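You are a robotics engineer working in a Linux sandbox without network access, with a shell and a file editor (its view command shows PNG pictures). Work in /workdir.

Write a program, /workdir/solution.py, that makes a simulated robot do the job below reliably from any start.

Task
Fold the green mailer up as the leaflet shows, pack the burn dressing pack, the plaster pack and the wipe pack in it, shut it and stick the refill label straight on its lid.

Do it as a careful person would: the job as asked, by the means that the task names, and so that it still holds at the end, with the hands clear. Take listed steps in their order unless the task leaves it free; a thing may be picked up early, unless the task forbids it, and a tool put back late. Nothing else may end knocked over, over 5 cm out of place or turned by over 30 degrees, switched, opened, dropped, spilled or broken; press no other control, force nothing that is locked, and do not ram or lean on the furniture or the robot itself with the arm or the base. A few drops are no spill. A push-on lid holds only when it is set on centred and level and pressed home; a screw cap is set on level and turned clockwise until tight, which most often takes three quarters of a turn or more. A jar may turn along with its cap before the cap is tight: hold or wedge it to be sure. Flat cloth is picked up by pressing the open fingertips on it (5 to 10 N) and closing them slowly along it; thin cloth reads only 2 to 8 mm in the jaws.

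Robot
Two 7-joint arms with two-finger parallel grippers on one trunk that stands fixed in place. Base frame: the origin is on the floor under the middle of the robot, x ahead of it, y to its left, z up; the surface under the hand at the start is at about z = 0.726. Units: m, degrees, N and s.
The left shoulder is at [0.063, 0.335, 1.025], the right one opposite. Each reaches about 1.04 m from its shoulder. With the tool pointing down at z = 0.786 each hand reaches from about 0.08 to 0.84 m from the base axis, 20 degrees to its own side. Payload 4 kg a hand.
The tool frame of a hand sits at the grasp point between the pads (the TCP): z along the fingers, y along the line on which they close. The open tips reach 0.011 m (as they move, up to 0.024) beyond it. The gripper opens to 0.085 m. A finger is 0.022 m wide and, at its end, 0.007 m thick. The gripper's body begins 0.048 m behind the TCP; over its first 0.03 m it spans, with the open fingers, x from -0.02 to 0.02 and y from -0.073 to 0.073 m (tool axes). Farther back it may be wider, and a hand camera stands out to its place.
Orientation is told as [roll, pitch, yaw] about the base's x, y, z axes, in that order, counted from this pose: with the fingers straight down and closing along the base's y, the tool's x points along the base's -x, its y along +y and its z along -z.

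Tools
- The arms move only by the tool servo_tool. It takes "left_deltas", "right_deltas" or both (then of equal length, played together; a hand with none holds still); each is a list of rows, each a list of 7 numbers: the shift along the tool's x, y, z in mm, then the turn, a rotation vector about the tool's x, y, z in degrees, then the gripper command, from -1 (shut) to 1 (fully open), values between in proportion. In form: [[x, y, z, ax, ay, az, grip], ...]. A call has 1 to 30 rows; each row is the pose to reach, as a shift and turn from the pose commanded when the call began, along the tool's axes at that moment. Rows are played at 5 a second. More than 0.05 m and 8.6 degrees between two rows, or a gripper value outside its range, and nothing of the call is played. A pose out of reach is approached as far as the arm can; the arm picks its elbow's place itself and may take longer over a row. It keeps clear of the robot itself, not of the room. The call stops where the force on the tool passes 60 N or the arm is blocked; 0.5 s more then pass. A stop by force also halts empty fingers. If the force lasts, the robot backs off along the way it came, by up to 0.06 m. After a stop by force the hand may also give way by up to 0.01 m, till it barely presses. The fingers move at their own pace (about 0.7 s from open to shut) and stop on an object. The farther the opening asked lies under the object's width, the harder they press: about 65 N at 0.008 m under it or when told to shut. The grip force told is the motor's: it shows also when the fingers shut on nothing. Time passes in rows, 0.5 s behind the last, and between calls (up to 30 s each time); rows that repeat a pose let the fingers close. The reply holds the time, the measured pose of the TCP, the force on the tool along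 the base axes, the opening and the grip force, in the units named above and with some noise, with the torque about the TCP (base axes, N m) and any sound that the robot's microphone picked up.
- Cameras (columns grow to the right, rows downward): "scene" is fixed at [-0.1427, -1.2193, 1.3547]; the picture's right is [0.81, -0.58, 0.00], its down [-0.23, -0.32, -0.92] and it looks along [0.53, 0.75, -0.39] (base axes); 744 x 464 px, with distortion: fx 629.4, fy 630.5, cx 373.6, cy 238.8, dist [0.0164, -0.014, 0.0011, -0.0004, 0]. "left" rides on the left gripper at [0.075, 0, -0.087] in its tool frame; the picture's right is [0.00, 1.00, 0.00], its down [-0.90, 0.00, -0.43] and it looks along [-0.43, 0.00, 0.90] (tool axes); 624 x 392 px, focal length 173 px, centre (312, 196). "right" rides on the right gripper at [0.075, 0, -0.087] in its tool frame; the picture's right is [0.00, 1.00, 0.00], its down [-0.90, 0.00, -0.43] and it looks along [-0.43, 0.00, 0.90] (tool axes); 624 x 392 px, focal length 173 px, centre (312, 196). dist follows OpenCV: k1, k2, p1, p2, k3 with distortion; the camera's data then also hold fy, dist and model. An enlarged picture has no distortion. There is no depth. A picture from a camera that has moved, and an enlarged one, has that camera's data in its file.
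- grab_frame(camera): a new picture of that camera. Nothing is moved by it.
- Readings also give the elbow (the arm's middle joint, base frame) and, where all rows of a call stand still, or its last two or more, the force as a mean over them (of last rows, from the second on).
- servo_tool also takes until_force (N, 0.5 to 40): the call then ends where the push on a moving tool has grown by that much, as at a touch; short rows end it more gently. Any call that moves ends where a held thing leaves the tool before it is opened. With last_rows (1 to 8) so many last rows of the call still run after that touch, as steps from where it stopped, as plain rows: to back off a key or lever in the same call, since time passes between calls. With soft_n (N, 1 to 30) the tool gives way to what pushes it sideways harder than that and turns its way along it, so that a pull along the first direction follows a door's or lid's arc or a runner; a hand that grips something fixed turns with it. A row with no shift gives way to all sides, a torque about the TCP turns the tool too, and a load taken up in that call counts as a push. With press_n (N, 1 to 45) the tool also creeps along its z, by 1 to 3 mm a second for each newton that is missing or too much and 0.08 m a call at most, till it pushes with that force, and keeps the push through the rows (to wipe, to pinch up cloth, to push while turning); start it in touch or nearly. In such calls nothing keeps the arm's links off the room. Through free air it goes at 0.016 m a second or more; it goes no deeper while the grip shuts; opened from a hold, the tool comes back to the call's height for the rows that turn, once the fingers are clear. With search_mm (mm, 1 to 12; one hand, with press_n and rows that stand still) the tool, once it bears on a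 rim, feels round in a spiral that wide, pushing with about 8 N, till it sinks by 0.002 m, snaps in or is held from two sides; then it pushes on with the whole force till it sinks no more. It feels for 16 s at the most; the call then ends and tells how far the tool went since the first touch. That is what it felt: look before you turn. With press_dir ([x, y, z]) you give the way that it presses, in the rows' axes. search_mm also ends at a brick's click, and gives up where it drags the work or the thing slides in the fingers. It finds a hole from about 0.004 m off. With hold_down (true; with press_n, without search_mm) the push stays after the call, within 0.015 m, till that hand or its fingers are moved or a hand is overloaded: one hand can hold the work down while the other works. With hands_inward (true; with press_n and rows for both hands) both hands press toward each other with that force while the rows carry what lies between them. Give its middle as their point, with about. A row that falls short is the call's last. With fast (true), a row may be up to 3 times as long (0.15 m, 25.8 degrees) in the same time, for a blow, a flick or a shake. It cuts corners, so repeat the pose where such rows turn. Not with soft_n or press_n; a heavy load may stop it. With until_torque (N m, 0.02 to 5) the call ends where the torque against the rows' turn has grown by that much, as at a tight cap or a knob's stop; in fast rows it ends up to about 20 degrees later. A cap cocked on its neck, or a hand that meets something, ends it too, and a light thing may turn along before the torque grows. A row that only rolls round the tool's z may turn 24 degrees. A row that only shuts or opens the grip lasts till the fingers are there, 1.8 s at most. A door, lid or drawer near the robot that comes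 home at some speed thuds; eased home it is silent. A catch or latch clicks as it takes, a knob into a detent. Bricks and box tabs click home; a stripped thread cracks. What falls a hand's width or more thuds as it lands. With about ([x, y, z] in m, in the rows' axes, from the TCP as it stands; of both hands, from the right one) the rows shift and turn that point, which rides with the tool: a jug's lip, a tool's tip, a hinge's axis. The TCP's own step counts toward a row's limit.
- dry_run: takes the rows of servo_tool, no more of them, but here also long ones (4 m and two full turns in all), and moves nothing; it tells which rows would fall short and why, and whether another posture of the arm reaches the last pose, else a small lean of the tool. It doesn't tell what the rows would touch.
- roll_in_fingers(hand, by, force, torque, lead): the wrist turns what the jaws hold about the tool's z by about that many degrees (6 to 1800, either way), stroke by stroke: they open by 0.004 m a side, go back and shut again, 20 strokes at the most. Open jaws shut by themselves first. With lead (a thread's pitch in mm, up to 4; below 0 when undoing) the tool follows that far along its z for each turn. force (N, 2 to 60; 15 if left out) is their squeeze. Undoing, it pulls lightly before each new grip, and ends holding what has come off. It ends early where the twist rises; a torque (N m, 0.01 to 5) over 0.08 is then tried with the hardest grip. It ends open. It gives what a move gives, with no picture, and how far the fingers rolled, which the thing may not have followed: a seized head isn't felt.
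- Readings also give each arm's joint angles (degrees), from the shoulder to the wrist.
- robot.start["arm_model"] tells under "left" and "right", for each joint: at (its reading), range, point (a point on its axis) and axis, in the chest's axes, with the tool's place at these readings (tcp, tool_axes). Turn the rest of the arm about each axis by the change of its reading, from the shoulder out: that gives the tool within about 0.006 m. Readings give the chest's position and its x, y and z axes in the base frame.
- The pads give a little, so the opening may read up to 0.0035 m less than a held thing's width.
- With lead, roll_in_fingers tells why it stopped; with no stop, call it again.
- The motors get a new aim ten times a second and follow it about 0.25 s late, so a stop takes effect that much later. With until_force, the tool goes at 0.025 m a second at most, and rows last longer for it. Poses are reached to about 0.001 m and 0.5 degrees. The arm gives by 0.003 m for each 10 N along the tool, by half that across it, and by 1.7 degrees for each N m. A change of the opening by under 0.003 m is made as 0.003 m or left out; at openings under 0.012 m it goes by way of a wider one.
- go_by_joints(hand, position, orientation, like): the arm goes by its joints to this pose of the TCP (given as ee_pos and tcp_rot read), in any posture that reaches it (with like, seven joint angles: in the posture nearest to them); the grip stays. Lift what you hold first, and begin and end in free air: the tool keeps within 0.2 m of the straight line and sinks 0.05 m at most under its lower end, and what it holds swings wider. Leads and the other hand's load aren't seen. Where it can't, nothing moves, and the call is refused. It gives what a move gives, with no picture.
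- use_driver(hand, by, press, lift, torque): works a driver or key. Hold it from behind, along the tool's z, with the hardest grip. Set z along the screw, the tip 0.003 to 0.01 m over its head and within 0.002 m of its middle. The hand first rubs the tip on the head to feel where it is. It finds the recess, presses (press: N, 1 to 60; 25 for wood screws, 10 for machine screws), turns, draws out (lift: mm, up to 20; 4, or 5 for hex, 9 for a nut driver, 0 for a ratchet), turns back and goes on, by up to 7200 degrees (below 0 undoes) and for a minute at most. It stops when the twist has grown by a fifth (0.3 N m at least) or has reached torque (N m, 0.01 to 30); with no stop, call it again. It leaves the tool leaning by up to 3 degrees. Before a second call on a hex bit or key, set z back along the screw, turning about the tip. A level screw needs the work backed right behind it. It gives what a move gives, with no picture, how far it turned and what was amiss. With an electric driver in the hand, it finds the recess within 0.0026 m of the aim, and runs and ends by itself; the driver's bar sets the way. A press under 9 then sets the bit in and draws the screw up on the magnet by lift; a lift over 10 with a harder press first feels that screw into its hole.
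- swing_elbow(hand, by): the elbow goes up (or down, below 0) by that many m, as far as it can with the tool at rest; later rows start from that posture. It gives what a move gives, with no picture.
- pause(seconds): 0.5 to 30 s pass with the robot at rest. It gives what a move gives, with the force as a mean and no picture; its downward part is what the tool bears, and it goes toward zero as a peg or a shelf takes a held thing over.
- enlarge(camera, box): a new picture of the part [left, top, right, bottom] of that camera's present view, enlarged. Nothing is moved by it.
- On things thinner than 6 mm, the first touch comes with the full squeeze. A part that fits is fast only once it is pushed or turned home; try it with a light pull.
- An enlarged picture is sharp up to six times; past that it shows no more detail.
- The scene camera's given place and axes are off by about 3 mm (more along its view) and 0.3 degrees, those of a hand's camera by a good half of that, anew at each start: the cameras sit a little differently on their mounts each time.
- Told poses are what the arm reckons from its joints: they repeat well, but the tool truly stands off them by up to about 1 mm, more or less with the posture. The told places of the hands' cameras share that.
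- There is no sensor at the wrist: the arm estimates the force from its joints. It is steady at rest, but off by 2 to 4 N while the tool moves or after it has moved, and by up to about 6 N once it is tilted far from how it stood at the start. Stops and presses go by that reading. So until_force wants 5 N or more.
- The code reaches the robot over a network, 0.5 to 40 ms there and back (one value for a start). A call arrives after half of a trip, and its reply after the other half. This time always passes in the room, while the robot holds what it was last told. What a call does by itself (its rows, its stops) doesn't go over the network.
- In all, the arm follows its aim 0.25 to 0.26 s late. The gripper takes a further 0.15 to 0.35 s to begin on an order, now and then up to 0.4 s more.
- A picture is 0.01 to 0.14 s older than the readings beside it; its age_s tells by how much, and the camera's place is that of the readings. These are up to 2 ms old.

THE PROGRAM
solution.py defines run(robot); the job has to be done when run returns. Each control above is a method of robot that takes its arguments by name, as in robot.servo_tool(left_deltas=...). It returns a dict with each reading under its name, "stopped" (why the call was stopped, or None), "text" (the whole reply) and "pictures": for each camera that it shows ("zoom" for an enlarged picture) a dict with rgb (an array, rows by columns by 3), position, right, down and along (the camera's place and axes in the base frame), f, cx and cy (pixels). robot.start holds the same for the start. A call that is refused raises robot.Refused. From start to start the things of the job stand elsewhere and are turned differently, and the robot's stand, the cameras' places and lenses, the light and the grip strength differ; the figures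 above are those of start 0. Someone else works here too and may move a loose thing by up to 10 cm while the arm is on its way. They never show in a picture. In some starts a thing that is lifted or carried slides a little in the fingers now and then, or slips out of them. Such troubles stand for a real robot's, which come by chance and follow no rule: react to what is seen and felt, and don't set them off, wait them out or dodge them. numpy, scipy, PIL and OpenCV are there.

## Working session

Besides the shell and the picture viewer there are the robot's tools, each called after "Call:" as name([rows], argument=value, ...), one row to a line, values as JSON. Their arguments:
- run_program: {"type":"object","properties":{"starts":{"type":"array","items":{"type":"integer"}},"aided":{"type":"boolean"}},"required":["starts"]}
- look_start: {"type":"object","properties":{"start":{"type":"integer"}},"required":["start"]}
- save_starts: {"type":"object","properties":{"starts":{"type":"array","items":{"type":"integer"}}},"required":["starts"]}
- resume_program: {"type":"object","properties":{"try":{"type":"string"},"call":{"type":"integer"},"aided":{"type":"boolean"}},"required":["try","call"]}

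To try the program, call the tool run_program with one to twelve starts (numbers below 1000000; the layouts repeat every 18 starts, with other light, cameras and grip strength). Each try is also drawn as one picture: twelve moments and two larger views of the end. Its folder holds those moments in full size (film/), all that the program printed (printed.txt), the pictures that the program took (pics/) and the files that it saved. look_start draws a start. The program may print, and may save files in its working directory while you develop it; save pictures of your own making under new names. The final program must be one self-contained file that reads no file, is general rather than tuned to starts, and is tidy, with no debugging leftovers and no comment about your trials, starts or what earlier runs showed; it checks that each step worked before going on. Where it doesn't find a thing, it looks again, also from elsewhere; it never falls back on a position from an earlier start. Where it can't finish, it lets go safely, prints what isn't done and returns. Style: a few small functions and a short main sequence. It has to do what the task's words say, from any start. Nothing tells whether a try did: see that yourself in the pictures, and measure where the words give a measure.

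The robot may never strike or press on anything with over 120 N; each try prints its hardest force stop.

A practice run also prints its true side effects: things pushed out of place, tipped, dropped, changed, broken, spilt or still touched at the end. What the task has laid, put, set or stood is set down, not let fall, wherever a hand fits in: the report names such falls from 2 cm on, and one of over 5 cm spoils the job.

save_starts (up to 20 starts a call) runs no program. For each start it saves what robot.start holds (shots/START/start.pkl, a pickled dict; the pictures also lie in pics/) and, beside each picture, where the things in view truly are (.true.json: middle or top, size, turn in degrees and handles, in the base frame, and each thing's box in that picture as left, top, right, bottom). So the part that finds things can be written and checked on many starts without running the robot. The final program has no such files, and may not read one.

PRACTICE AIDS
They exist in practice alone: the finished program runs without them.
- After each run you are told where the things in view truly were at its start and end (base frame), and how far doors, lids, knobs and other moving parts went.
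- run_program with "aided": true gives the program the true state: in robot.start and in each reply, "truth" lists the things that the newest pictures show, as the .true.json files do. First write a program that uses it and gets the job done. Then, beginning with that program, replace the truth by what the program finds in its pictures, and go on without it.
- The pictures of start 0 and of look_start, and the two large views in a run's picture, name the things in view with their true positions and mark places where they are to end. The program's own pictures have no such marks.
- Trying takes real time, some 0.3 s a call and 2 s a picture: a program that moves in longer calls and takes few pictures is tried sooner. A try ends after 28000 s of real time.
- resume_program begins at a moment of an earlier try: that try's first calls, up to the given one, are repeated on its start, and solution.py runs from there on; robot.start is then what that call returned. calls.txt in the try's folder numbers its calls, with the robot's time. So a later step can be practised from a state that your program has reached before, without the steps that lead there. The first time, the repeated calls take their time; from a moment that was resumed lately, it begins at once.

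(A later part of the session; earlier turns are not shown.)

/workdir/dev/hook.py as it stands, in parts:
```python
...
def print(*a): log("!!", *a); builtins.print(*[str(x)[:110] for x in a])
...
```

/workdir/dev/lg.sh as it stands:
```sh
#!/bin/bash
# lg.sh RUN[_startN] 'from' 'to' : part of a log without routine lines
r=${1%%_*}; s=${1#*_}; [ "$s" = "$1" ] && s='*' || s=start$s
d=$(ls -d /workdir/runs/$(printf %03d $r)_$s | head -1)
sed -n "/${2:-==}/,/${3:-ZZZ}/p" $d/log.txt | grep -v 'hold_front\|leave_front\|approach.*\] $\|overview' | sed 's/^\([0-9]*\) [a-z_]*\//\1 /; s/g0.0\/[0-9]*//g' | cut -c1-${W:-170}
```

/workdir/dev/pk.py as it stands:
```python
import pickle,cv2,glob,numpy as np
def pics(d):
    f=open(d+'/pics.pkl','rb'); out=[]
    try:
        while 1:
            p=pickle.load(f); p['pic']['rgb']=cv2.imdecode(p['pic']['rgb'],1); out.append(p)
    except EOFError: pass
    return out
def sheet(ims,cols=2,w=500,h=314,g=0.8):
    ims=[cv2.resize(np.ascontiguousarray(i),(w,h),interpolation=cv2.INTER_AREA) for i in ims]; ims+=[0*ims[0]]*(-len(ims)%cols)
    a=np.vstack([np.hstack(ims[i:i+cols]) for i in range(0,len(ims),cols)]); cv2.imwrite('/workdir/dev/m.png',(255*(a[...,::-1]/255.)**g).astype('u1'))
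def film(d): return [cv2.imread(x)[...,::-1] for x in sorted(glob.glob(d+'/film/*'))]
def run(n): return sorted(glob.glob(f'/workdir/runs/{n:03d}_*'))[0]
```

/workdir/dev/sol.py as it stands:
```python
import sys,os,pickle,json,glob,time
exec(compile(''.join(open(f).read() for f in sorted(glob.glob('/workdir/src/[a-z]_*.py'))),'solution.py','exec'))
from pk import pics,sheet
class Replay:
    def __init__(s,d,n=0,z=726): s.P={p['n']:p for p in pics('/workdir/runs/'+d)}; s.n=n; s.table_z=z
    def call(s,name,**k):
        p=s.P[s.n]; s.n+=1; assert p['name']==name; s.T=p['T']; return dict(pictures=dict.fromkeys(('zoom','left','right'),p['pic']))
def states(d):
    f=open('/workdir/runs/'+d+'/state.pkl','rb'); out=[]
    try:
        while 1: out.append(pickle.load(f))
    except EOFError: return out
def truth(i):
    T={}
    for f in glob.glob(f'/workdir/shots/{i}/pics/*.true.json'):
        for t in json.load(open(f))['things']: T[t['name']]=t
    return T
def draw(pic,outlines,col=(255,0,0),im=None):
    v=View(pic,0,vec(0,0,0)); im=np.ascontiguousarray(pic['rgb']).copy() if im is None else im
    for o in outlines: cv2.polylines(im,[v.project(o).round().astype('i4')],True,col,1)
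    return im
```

```bash
cd /workdir; F='s/ dressing.*//; s/ plaster.*//; s/ wipe.*//'; for s in 18 37 38 49; do echo "--- $s"; W=150 dev/lg.sh 76_$s 'fold the tuck' '!!' | sed "$F" | awk '{print} /!!/{exit}' | grep 'LOOK\|pinch\|brace'; done; for s in 39 49; do echo "--- $s"; grep -B1 -m1 '== shut' runs/076_start$s/log.txt | head -1;  W=150 dev/lg.sh 76_$s '== shut' '!!' | sed "$F" | head -7; done; cd dev; python3 - <<'E'
exec(open('sol.py').read())
for s in (18,24,35,37,38,39,40,41,49,50):
    print(s,[(n.split()[0]+n.split()[-1],round(b.get('lid',0)),round(b.get('tuck',0))) for n,_,_,b,_ in states(f'076_start{s}') if 'tuck' in n or 'shut' in n][:4])
E
```

```text
--- 18
  LOOK err [-1.2, 2.0, 0.9, -0.6]  2s
343 brace_box:1114 t740 L[81,0,55]F[0,0,0] box[556,-44,0,0] B=91
344 brace_box:1115 t741 L[73,3,56]F[1,2,1] box[553,-44,-1,0] 
346 pinch:370 t743 R[-20,-97,198]F[-5,-2,2]g46.0/0 box[553,-44,-1,0] 
347 pinch:371 t745 R[-19,-83,199]F[-3,-2,2]g46.0/0 box[552,-23,-1,0] 
348 pinch:372 t747 R[-19,-82,199]F[-1,-2,2] box[552,-23,-1,0] 
--- 37
  LOOK err [-1.9, 1.3, 0.6, -0.1]  2s
413 brace_box:1114 t854 L[80,1,55]F[1,1,1] box[556,-44,0,0] B=91
414 brace_box:1115 t855 L[73,1,55]F[1,0,0] box[552,-44,0,0] 
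416 pinch:370 t858 R[-21,-97,198]F[-1,-2,0]g46.1/0 box[552,-44,0,0] 
417 pinch:371 t860 R[-21,-82,198]F[0,-3,-1]g46.1/0 box[551,-24,0,0] 
418 pinch:372 t861 R[-21,-83,198]F[0,-2,0] box[551,-24,0,0] 
--- 38
  LOOK err [-4.3, -1.0, -0.2, -1.0]  2s
337 brace_box:1114 t737 L[79,-2,55]F[0,1,-2] box[558,-44,0,0] B=91
338 brace_box:1115 t739 L[74,-2,54]F[1,2,0] box[551,-44,0,0] lid=23
340 pinch:370 t741 R[-22,-99,198]F[-2,-2,-1]g46.1/0 box[551,-44,0,0] 
341 pinch:371 t743 R[-23,-83,198]F[-2,-2,0]g46.1/1 box[552,-26,0,0] 
342 pinch:372 t745 R[-22,-83,197]F[-2,-1,-1] box[552,-26,0,0] 
--- 49
  LOOK err [-0.5, 0.2, 0.1, 0.2]  2s
335 brace_box:1114 t720 L[83,0,54]F[-1,0,-1] box[554,0,0,0] B=91
336 brace_box:1115 t721 L[74,0,55]F[0,0,-1] box[550,0,0,0] 
338 pinch:370 t724 R[-19,-98,199]F[-1,-3,3]g46.0/0 box[550,0,0,0] 
339 pinch:371 t726 R[-19,-82,199]F[-2,-2,3]g46.0/0 box[550,18,0,0] 
340 pinch:372 t728 R[-17,-83,198]F[-2,-3,3] box[549,19,0,0] 
--- 39
  LOOK err [0.5, 2.1, 0.6, -0.1] tuck=53/49 2s
== shut the lid after call 355
358 brace_box:1114 t788 L[83,2,56]F[0,2,0] box[549,-39,6,0] 
359 brace_box:1115 t789 L[74,1,56]F[1,2,0] box[546,-39,7,0] 
360 shut_lid:1166 t792 R[19,1,211]F[2,-1,1]g68.8/0 box[546,-39,7,0] 
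361 shut_lid:1167 t799 R[19,1,118]F[-1,-3,16]g48.8/5 box[514,-41,6,0] lid=25 rlw=47 rwt=95 tuck=136
362 shut_lid:1167 t801 R[25,2,109]F[2,0,6]g48.4/4 box[505,-42,6,0] llw=40 lid=24 rlw=45 tuck=140
363 shut_lid:1167 t803 R[21,1,108]F[7,-1,34]g48.8/5 box[503,-40,6,0] llw=38 lid=26 rlw=42 rwt=96 tuck=139
--- 49
  LOOK err [0.6, 1.6, 0.1, -1.0] tuck=58/54 2s
== shut the lid after call 372
375 brace_box:1114 t810 L[84,-1,54]F[-1,0,-2] box[548,19,1,0] 
376 brace_box:1115 t812 L[74,0,55]F[0,0,-2] box[546,19,1,0] 
377 shut_lid:1166 t814 R[13,2,206]F[1,-1,0]g68.3/0 box[546,19,1,0] lid=23 rlw=81
378 shut_lid:1167 t821 R[15,2,106]F[4,0,4]g49.2/3 box[515,19,0,0] llw=85 lid=28 rlw=85 tuck=135
379 shut_lid:1167 t824 R[12,1,102]F[4,-1,18]g51.3/11 box[509,20,0,0] B=91 liw=87 llw=86 lid=31 rlw=86 rwt=95 tuck=133
380 shut_lid:1168 t828 R[-5,2,87]F[0,-4,37]g75.9/26 box[516,21,0,4] B=89 llw=88 lid=53 riw=85 rlw=88 tuck=104
18 [('foldflap', 24, 0), ('foldflap', 23, -1), ('shutlid', 23, 57)]
24 [('foldflap', 45, 0), ('shutlid', 47, 55)]
35 [('foldflap', 25, 0), ('shutlid', 24, 51)]
37 [('foldflap', 24, 0), ('foldflap', 23, 0), ('shutlid', 23, 53)]
38 [('foldflap', 25, 0), ('foldflap', 26, -6), ('shutlid', 26, 60)]
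39 [('foldflap', 24, 0), ('shutlid', 21, 53), ('shutlid', 26, 83), ('shutlid', 22, 87)]
40 [('foldflap', 29, 0), ('shutlid', 37, 56)]
41 [('foldflap', 47, 0), ('shutlid', 47, 53)]
49 [('foldflap', 25, 0), ('foldflap', 25, -5), ('shutlid', 24, 58)]
50 [('foldflap', 29, 0), ('shutlid', 27, 59)]
```

```bash
cd /workdir && ls && wc -l src/*.py
```

```text
dev
mk.sh
pics
runs
shots
solution.py
src
start0
  188 src/a_model.py
  211 src/b_motion.py
  190 src/c_vision.py
  148 src/d_slide.py
  248 src/e_fold.py
   88 src/f_packs.py
  103 src/g_lid.py
  114 src/h_label.py
   42 src/z_main.py
 1332 total
```

```bash
cd /workdir && cat src/a_model.py src/b_motion.py
```

```text
"""Folds the green mailer, packs the three packs in it, shuts it and labels its lid.

Lengths are in mm and angles in degrees. A thing's frame is a dict with x, y, z and yaw; that
of the mailer also holds the angle of each crease. Its origin is on the table under the middle
of the base panel, with u toward the lid, v to the left and h up. Hand poses are written in such
a frame for the left hand; the right hand takes their mirror image.
"""
import contextlib
import functools
import itertools
import re

import cv2
import numpy as np
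from scipy import ndimage, optimize
from scipy.spatial.transform import Rotation

LEFT, RIGHT = 1, -1
HANDS = {LEFT: "left", RIGHT: "right"}
DOWN = np.diag([-1.0, 1.0, -1.0])


class Trouble(Exception):
    """A step did not go as it should."""


def check(good, complaint):
    if not good:
        raise Trouble(complaint)


# ---------------------------------------------------------------- geometry

def vec(*values):
    return np.array(values, float)


def rot(axis, angle):
    return Rotation.from_euler(axis, angle, degrees=True).as_matrix()


def heading(angle):
    return vec(np.cos(np.radians(angle)), np.sin(np.radians(angle)))


def azimuth(direction):
    return np.degrees(np.arctan2(direction[1], direction[0]))


def wrap(angle, period=360):
    return (angle + period / 2) % period - period / 2


def level(points, z):
    """Puts points of the plane at a height."""
    points = np.asarray(points, float)
    return np.concatenate([points, np.full(points.shape[:-1] + (1,), z)], -1)


def origin(frame):
    return vec(frame["x"], frame["y"], frame["z"])


def to_world(frame, points):
    return np.asarray(points) @ rot("z", frame["yaw"]).T + origin(frame)


def to_frame(frame, points):
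    return (points - origin(frame)) @ rot("z", frame["yaw"])


def shifted(frame, *point):
    return dict(zip("xyz", to_world(frame, point)), yaw=frame["yaw"])


def apart(frame, other):
    return np.hypot(frame["x"] - other["x"], frame["y"] - other["y"])


def lean(camera, out=0, near=0):
    """Tool axes: fingers down, camera at an azimuth, wrist leant outward and toward the robot."""
    return rot("y", -near) @ rot("x", -out) @ rot("z", camera + 180) @ DOWN


def overreach(gap):
    """How far the fingertips stand beyond the TCP at an opening."""
    return np.sqrt(57.5 ** 2 - (gap / 2 - 5.7) ** 2) - 33


class Pose:
    """The point between the ends of the fingers, the tool's axes and the opening."""

    def __init__(self, tip, axes, gap=0):
        self.tip, self.axes, self.gap = vec(*tip), axes, gap

    def tcp(self):
        return self.tip - self.axes[:, 2] * overreach(self.gap)

    def moved(self, *shift):
        return Pose(self.tip + shift, self.axes, self.gap)

    def backed(self, distance):
        return self.moved(*(-distance * self.axes[:, 2]))

    def opened(self, gap):
        return Pose(self.tip, self.axes, gap)

    def turned(self, turn, pivot=(0, 0, 0)):
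        return Pose(turn @ (self.tip - pivot) + pivot, turn @ self.axes, self.gap)

    def mirrored(self, side=RIGHT):
        flip = np.diag([1.0, side, 1.0])
        return Pose(flip @ self.tip, flip @ self.axes @ flip, self.gap)

    def placed(self, frame, side):
        return self.mirrored(side).turned(rot("z", frame["yaw"])).moved(*origin(frame))

    def toward(self, other, part):
        turn = Rotation.from_matrix(self.axes.T @ other.axes).as_rotvec()
        return Pose(self.tip + part * (other.tip - self.tip),
                    self.axes @ Rotation.from_rotvec(part * turn).as_matrix(),
                    self.gap + part * (other.gap - self.gap))


# ---------------------------------------------------------------- the mailer's panels

def mailer_panels():
    """For each panel: its parent, a point on its crease, the way across that, its outline."""
    def whole(half):
        return half + [(u, -v) for u, v in half[::-1]]

    panels = {
        "base": (None, None, None, whole([(-62, 98.4), (61.5, 98.4)])),
        "front": ("base", (-62, 0), (-1, 0),
                  whole([(-62, 95), (-130, 95), (-130, 11), (-122, 8), (-119, 0.1)])),
        "back": ("base", (61.5, 0), (1, 0), whole([(61.5, 95), (130.3, 95)])),
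        "lid": ("back", (130.3, 0), (1, 0), whole([(130.3, 87.3), (250, 87.3)])),
        "tuck": ("lid", (250, 0), (1, 0),
                 whole([(250, 82), (292, 82), (302, 79), (309.5, 71.5), (312.5, 61)]))}
    ear = [(64.5, 95), (63.5, 110), (63.5, 148), (67, 151.5), (111.5, 151.5), (125.5, 127),
           (127.5, 95)]
    wing = [(132.5, 87), (134.5, 101), (142, 114), (159, 131), (182, 146), (221, 146), (241, 87)]
    for side, hand in HANDS.items():
        for name, parent, outline in (
                ("front_ear", "front", [(-u, v) for u, v in ear]),
                ("back_ear", "back", ear),
                ("outer", "base", [(-61.5, 98.4), (-61.5, 167.3), (61.5, 167.3), (61.5, 98.4)]),
                ("top", hand + "_outer", [(-57, 167.3), (-57, 174.3), (57, 174.3), (57, 167.3)]),
                ("inner", hand + "_top", [(-57, 174.3), (-54.5, 239.5), (54.5, 239.5), (57, 174.3)]),
                ("wing", "lid", wing)):
            panels[f"{hand}_{name}"] = (parent, (0, side * outline[0][1]), (0, side),
                                        [(u, side * v) for u, v in outline])
    return panels


PANELS = mailer_panels()
CARD = 3.0


def panel_frames(creases):
    """The turn and the shift that take each panel's mid-plane from flat to folded."""
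    frames = {"base": (np.eye(3), vec(0, 0, CARD / 2))}
    for name, (parent, point, way, _) in PANELS.items():
        if parent:
            fold = cv2.Rodrigues(vec(way[1], -way[0], 0) * np.radians(creases.get(name, 0)))[0]
            turn, shift = frames[parent]
            point = vec(*point, 0)
            frames[name] = (turn @ fold, shift + turn @ (point - fold @ point))
    return frames


def tip_extent(axes, direction):
    """How far the ends of the shut fingers reach from their middle in a direction."""
    return abs(direction @ axes) @ (11, 4, 0)


def pushing(panel, spot, axes, **creases):
    """The pose in which shut fingers touch a spot on a panel's outer face."""
    turn, shift = panel_frames(creases)[panel]
    return Pose(turn @ vec(*spot, -CARD / 2 - tip_extent(axes, turn[:, 2])) + shift, axes)


def pinching(panel, spot, flat_axes, **creases):
    """The pose of a hand that pinched a spot of the flat blank and went along with the panel."""
    turn, shift = panel_frames(creases)[panel]
    return Pose((*spot, 0), flat_axes).turned(turn).moved(*shift)


# ---------------------------------------------------------------- moving

class Arm:
    """One arm's kinematics, for many postures at a time."""

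    def __init__(self, start, side):
        model, chest = start["arm_model"][HANDS[side]], vec(*start["chest position"])
        self.side = side
        self.zero, self.limits = vec(*model["at"]), vec(*model["range"])
        self.points, self.axes = (chest + model["point"]) * 1000, vec(*model["axis"])
        self.tcp, self.tool = (chest + model["tcp"]) * 1000, vec(*model["tool_axes"]).T

    def follow(self, postures, pose, rounds=2):
        """Takes postures to a pose by the least turn of the joints, as the servo does."""
        for _ in range(rounds):
            turn, shift, points, axes = np.tile(np.eye(3), (len(postures), 1, 1)), 0, [], []
            for point, axis, angle in zip(self.points, self.axes, (postures - self.zero).T):
                points.append(turn @ point + shift)
                axes.append(turn @ axis)
                turn = turn @ Rotation.from_rotvec(np.outer(angle, axis), degrees=True).as_matrix()
                shift = points[-1] - turn @ point
            tcp, points, axes = turn @ self.tcp + shift, np.stack(points, 1), np.stack(axes, 1)
            effect = np.concatenate([np.cross(axes, tcp[:, None] - points) / 1000, axes], 2)
            twist = Rotation.from_matrix(pose.axes @ (turn @ self.tool).swapaxes(1, 2))
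            miss = np.hstack([(pose.tcp() - tcp) / 1000, twist.as_rotvec()])
            gram = effect.swapaxes(1, 2) @ effect + 1e-4 * np.eye(6)
            step = np.degrees(effect @ np.linalg.solve(gram, miss[..., None]))[..., 0]
            postures = postures + step / np.maximum(1, abs(step).max(1, keepdims=True) / 25)
        return postures, points[:, 3], np.linalg.norm(miss, axis=1) * 1000

    def postures(self, pose):
        """Postures that reach a pose, with the elbow swung about and the wrist bent either way."""
        upper, fore, hand = np.linalg.norm(np.diff([*self.points[1:6:2], self.tcp], axis=0), axis=1)
        reach = (pose.tcp() - hand * pose.axes[:, 2] - self.points[1]) * (1, self.side, 1)
        span = np.linalg.norm(reach)
        bend = np.degrees(np.arccos(np.clip((span**2 - upper**2 - fore**2) / 2 / upper / fore, -1, 1)))
        slope = azimuth((reach[2], np.hypot(*reach[:2]))) - azimuth((upper, 0) + fore * heading(bend))
        swings = Rotation.from_rotvec(np.outer(range(-81, 82, 3), reach / span), degrees=True)
        shoulders = swings * Rotation.from_euler("ZY", (azimuth(reach), slope), degrees=True)
        wrists = (shoulders * Rotation.from_euler("y", bend, degrees=True)).inv()
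        wrists = wrists * Rotation.from_matrix(pose.mirrored(self.side).axes @ rot("z", 180))
        found = np.c_[shoulders.as_euler("ZYZ", degrees=True) * (-1, 1, 1), [bend] * len(swings),
                      wrists.as_euler("ZYZ", degrees=True)]
        return wrap(np.r_[found, found * (1, 1, 1, 1, 1, -1, 1) + (0, 0, 0, 0, 180, 0, 180)])

    def rehearse(self, path, now, elbow_room):
        """The posture to begin a path in that keeps farthest from all limits, and its margin."""
        first = postures = self.follow(self.postures(path[0]), path[0])[0]
        margins = 30
        for row in fill_in({0: [path[0], *path]}, 20, 6)[0]:
            postures, elbow, miss = self.follow(postures, row)
            spare = np.minimum(postures - self.limits[:, 0], self.limits[:, 1] - postures)
            margins = np.minimum(margins, [
                spare.min(1), 6 + abs(postures[:, 5]), elbow_room(elbow) / 4, postures[:, 3] - 12,
                np.where(miss < 30, 99, -99)])
        margin = -5 * np.log(np.exp(-margins / 5).sum(0))
        best = np.argmax(margin - 0.02 * np.linalg.norm(first - now, axis=1))
        return first[best], margin[best]


def fill_in(paths, step, turn=8):
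    """Cuts paths of equal length into rows that are short enough, in step with each other."""
    rows = {side: [] for side in paths}
    for legs in zip(*(zip(path, path[1:]) for path in paths.values())):
        count = int(np.ceil(max(
            max(np.linalg.norm(b.tip - a.tip) / step, 1,
                np.degrees(Rotation.from_matrix(a.axes.T @ b.axes).magnitude()) / turn)
            for a, b in legs) - 1e-6))
        for side, (a, b) in zip(paths, legs):
            rows[side] += [a.toward(b, (k + 1) / count) for k in range(count)]
    return rows


class Rig:
    """The robot, with the poses last asked of its hands and what they hold."""

    def __init__(self, robot):
        self.robot, self.reply = robot, robot.start
        self.arms = {side: Arm(robot.start, side) for side in HANDS}
        self.aim = {side: self.measured(side, self.gap(side)) for side in HANDS}
        self.holding, self.clicks = {}, 0
        self.table_z, self.width = 726, {LEFT: 500, RIGHT: 750}

    def call(self, control, **arguments):
        try:
            self.reply = {**self.reply, **getattr(self.robot, control)(**arguments)}
        except self.robot.Refused as refusal:
            raise Trouble(f"{control} was refused: {refusal}") from None
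        self.clicks += self.reply["text"].count("click")
        return self.reply

    def reading(self, side, name):
        return np.array(self.reply[f"{HANDS[side]}_{name}"], float)

    def gap(self, side):
        return float(self.reading(side, "finger_gap")) * 1000

    def holds(self, side):
        return self.gap(side) > self.holding[side] and self.reading(side, "grasp_force") > 0.7

    def measured(self, side, gap):
        axes = rot("xyz", self.reading(side, "tcp_rot")) @ DOWN
        return Pose(self.reading(side, "ee_pos") * 1000, axes, gap).backed(-overreach(gap))

    def wait(self, seconds):
        self.call("pause", seconds=seconds)

    def play(self, rows, **options):
        """One servo call. Gives the number of rows that are dealt with."""
        def delta(aim, pose):
            turn = Rotation.from_matrix(aim.axes.T @ pose.axes).as_rotvec(degrees=True)
            shift = (pose.tcp() - aim.tcp()) @ aim.axes
            return vec(*shift, *turn, np.clip(pose.gap / 42.5 - 1, -1, 1)).round(4).tolist()

        for side, poses in rows.items():
            options[HANDS[side] + "_deltas"] = [delta(self.aim[side], pose) for pose in poses]
        reply = self.call("servo_tool", **options)
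        stopped, short = reply["stopped"], "out of reach" in reply["text"]
        for side, poses in rows.items():
            astray = stopped or short or "press_n" in options
            self.aim[side] = self.measured(side, poses[-1].gap) if astray else poses[-1]
        check(all(map(self.holds, self.holding)), "the hold slipped")
        if stopped and "left the tool" in reply["text"]:
            return max(int(re.search(r"stopped in row (\d+)", reply["text"])[1]) - 2, 0)
        check(not stopped, f"a move stopped: {stopped}")
        for side, poses in rows.items():
            check(not short or np.linalg.norm(self.aim[side].tip - poses[-1].tip) < 10,
                  "a pose is out of reach")
        return len(poses)

    def follow(self, paths, step=35, turn=8, **options):
        """Moves hands through poses of the base frame; paths maps a side to its poses."""
        count = max(map(len, paths.values()))
        paths = {side: path + path[-1:] * (count - len(path)) for side, path in paths.items()}
        while all(paths.values()):
            rows = fill_in({side: [self.aim[side], *paths[side]] for side in paths}, step, turn)
            done = self.play({side: rows[side][:30] for side in rows}, **options)
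            paths = {side: rows[side][done:] for side in rows}

    def move(self, frame, paths, **options):
        """Moves hands through poses of a thing's frame."""
        self.follow({side: [pose.placed(frame, side) for pose in path]
                     for side, path in paths.items()}, **options)

    def jaws(self, side, gap):
        """Sets the opening in one step, with the TCP at rest."""
        aim = self.aim[side]
        self.play({side: [aim.backed(overreach(aim.gap) - overreach(gap)).opened(gap)] * 3})

    def feel(self, side, depth):
        """Lowers shut fingers till they touch, and gives the height of what they touched."""
        try:
            self.follow({side: [self.aim[side].moved(0, 0, -depth)]}, step=2, until_force=7)
        except Trouble:
            touch = self.aim[side]
            return touch.tip[2] - tip_extent(touch.axes, vec(0, 0, 1))
        raise Trouble("the fingers touched nothing")

    def prepare(self, frame, side, path):
        self.approach(side, [pose.placed(frame, side) for pose in path], frame["y"])

    def rehearse(self, side, path, work_y):
        def elbow_room(elbow):
            return np.min([self.width[side] - side * elbow[:, 1] - 50,
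                           side * (elbow[:, 1] - 0.6 * work_y) - 30,
                           elbow[:, 2] - self.table_z - 120], 0)

        return self.arms[side].rehearse(path, self.reading(side, "joint angles"), elbow_room)

    def approach(self, side, path, work_y=0):
        """Goes to the first pose of a path, in a posture from which the rest can be followed."""
        first, (posture, _) = path[0].opened(self.aim[side].gap), self.rehearse(side, path, work_y)
        self.call("go_by_joints", hand=HANDS[side], position=(first.tcp() / 1000).tolist(),
                  orientation=Rotation.from_matrix(first.axes @ DOWN).as_euler(
                      "xyz", degrees=True).tolist(), like=posture.tolist())
        self.aim[side] = self.measured(side, first.gap) if self.reply["stopped"] else first
        check(not self.reply["stopped"], "the arm was stopped on its way")

    def pinch(self, frame, grips, gap, distance, aside=(0, 0, 0)):
        """Comes onto card along the fingers and shuts the jaws; grips maps a side to a pose."""
        wide = {side: pose.opened(gap).moved(*aside) for side, pose in grips.items()}
        self.move(frame, {side: [wide[side].backed(distance)] for side in grips})
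        self.move(frame, {side: [wide[side]] for side in grips}, until_force=10)
        self.move(frame, {side: [wide[side].toward(pose, 0.5)] + [pose] * 4
                          for side, pose in grips.items()})
        for side in grips:
            check(1.5 < self.gap(side) < 5, "the jaws missed the card")
        self.holding.update(dict.fromkeys(grips, 1.5))

    def release(self, sides, gap, distance):
        """Opens the jaws and backs off along the fingers."""
        for side in sides:
            self.holding.pop(side, None)
        self.follow({side: [self.aim[side].opened(gap)] * 4 for side in sides})
        self.follow({side: [self.aim[side].backed(distance)] for side in sides}, step=15)

    def let_go(self):
        """Sets down whatever is held and lifts both hands clear of the work."""
        held, self.holding = [side for side in self.holding if self.holds(side)], {}
        for side in held:
            with contextlib.suppress(Trouble):
                self.feel(side, self.aim[side].tip[2] - self.table_z)
        for side in HANDS:
            if self.aim[side].tip[2] < self.table_z + 280:
                with contextlib.suppress(Trouble):
                    self.release([side], min(self.gap(side) + 20, 85) * (self.gap(side) > 0.2), 60)
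                with contextlib.suppress(Trouble):
                    rise = self.table_z + 310 - self.aim[side].tip[2]
                    self.follow({side: [self.aim[side].moved(0, 0, rise)]}, step=20)
```

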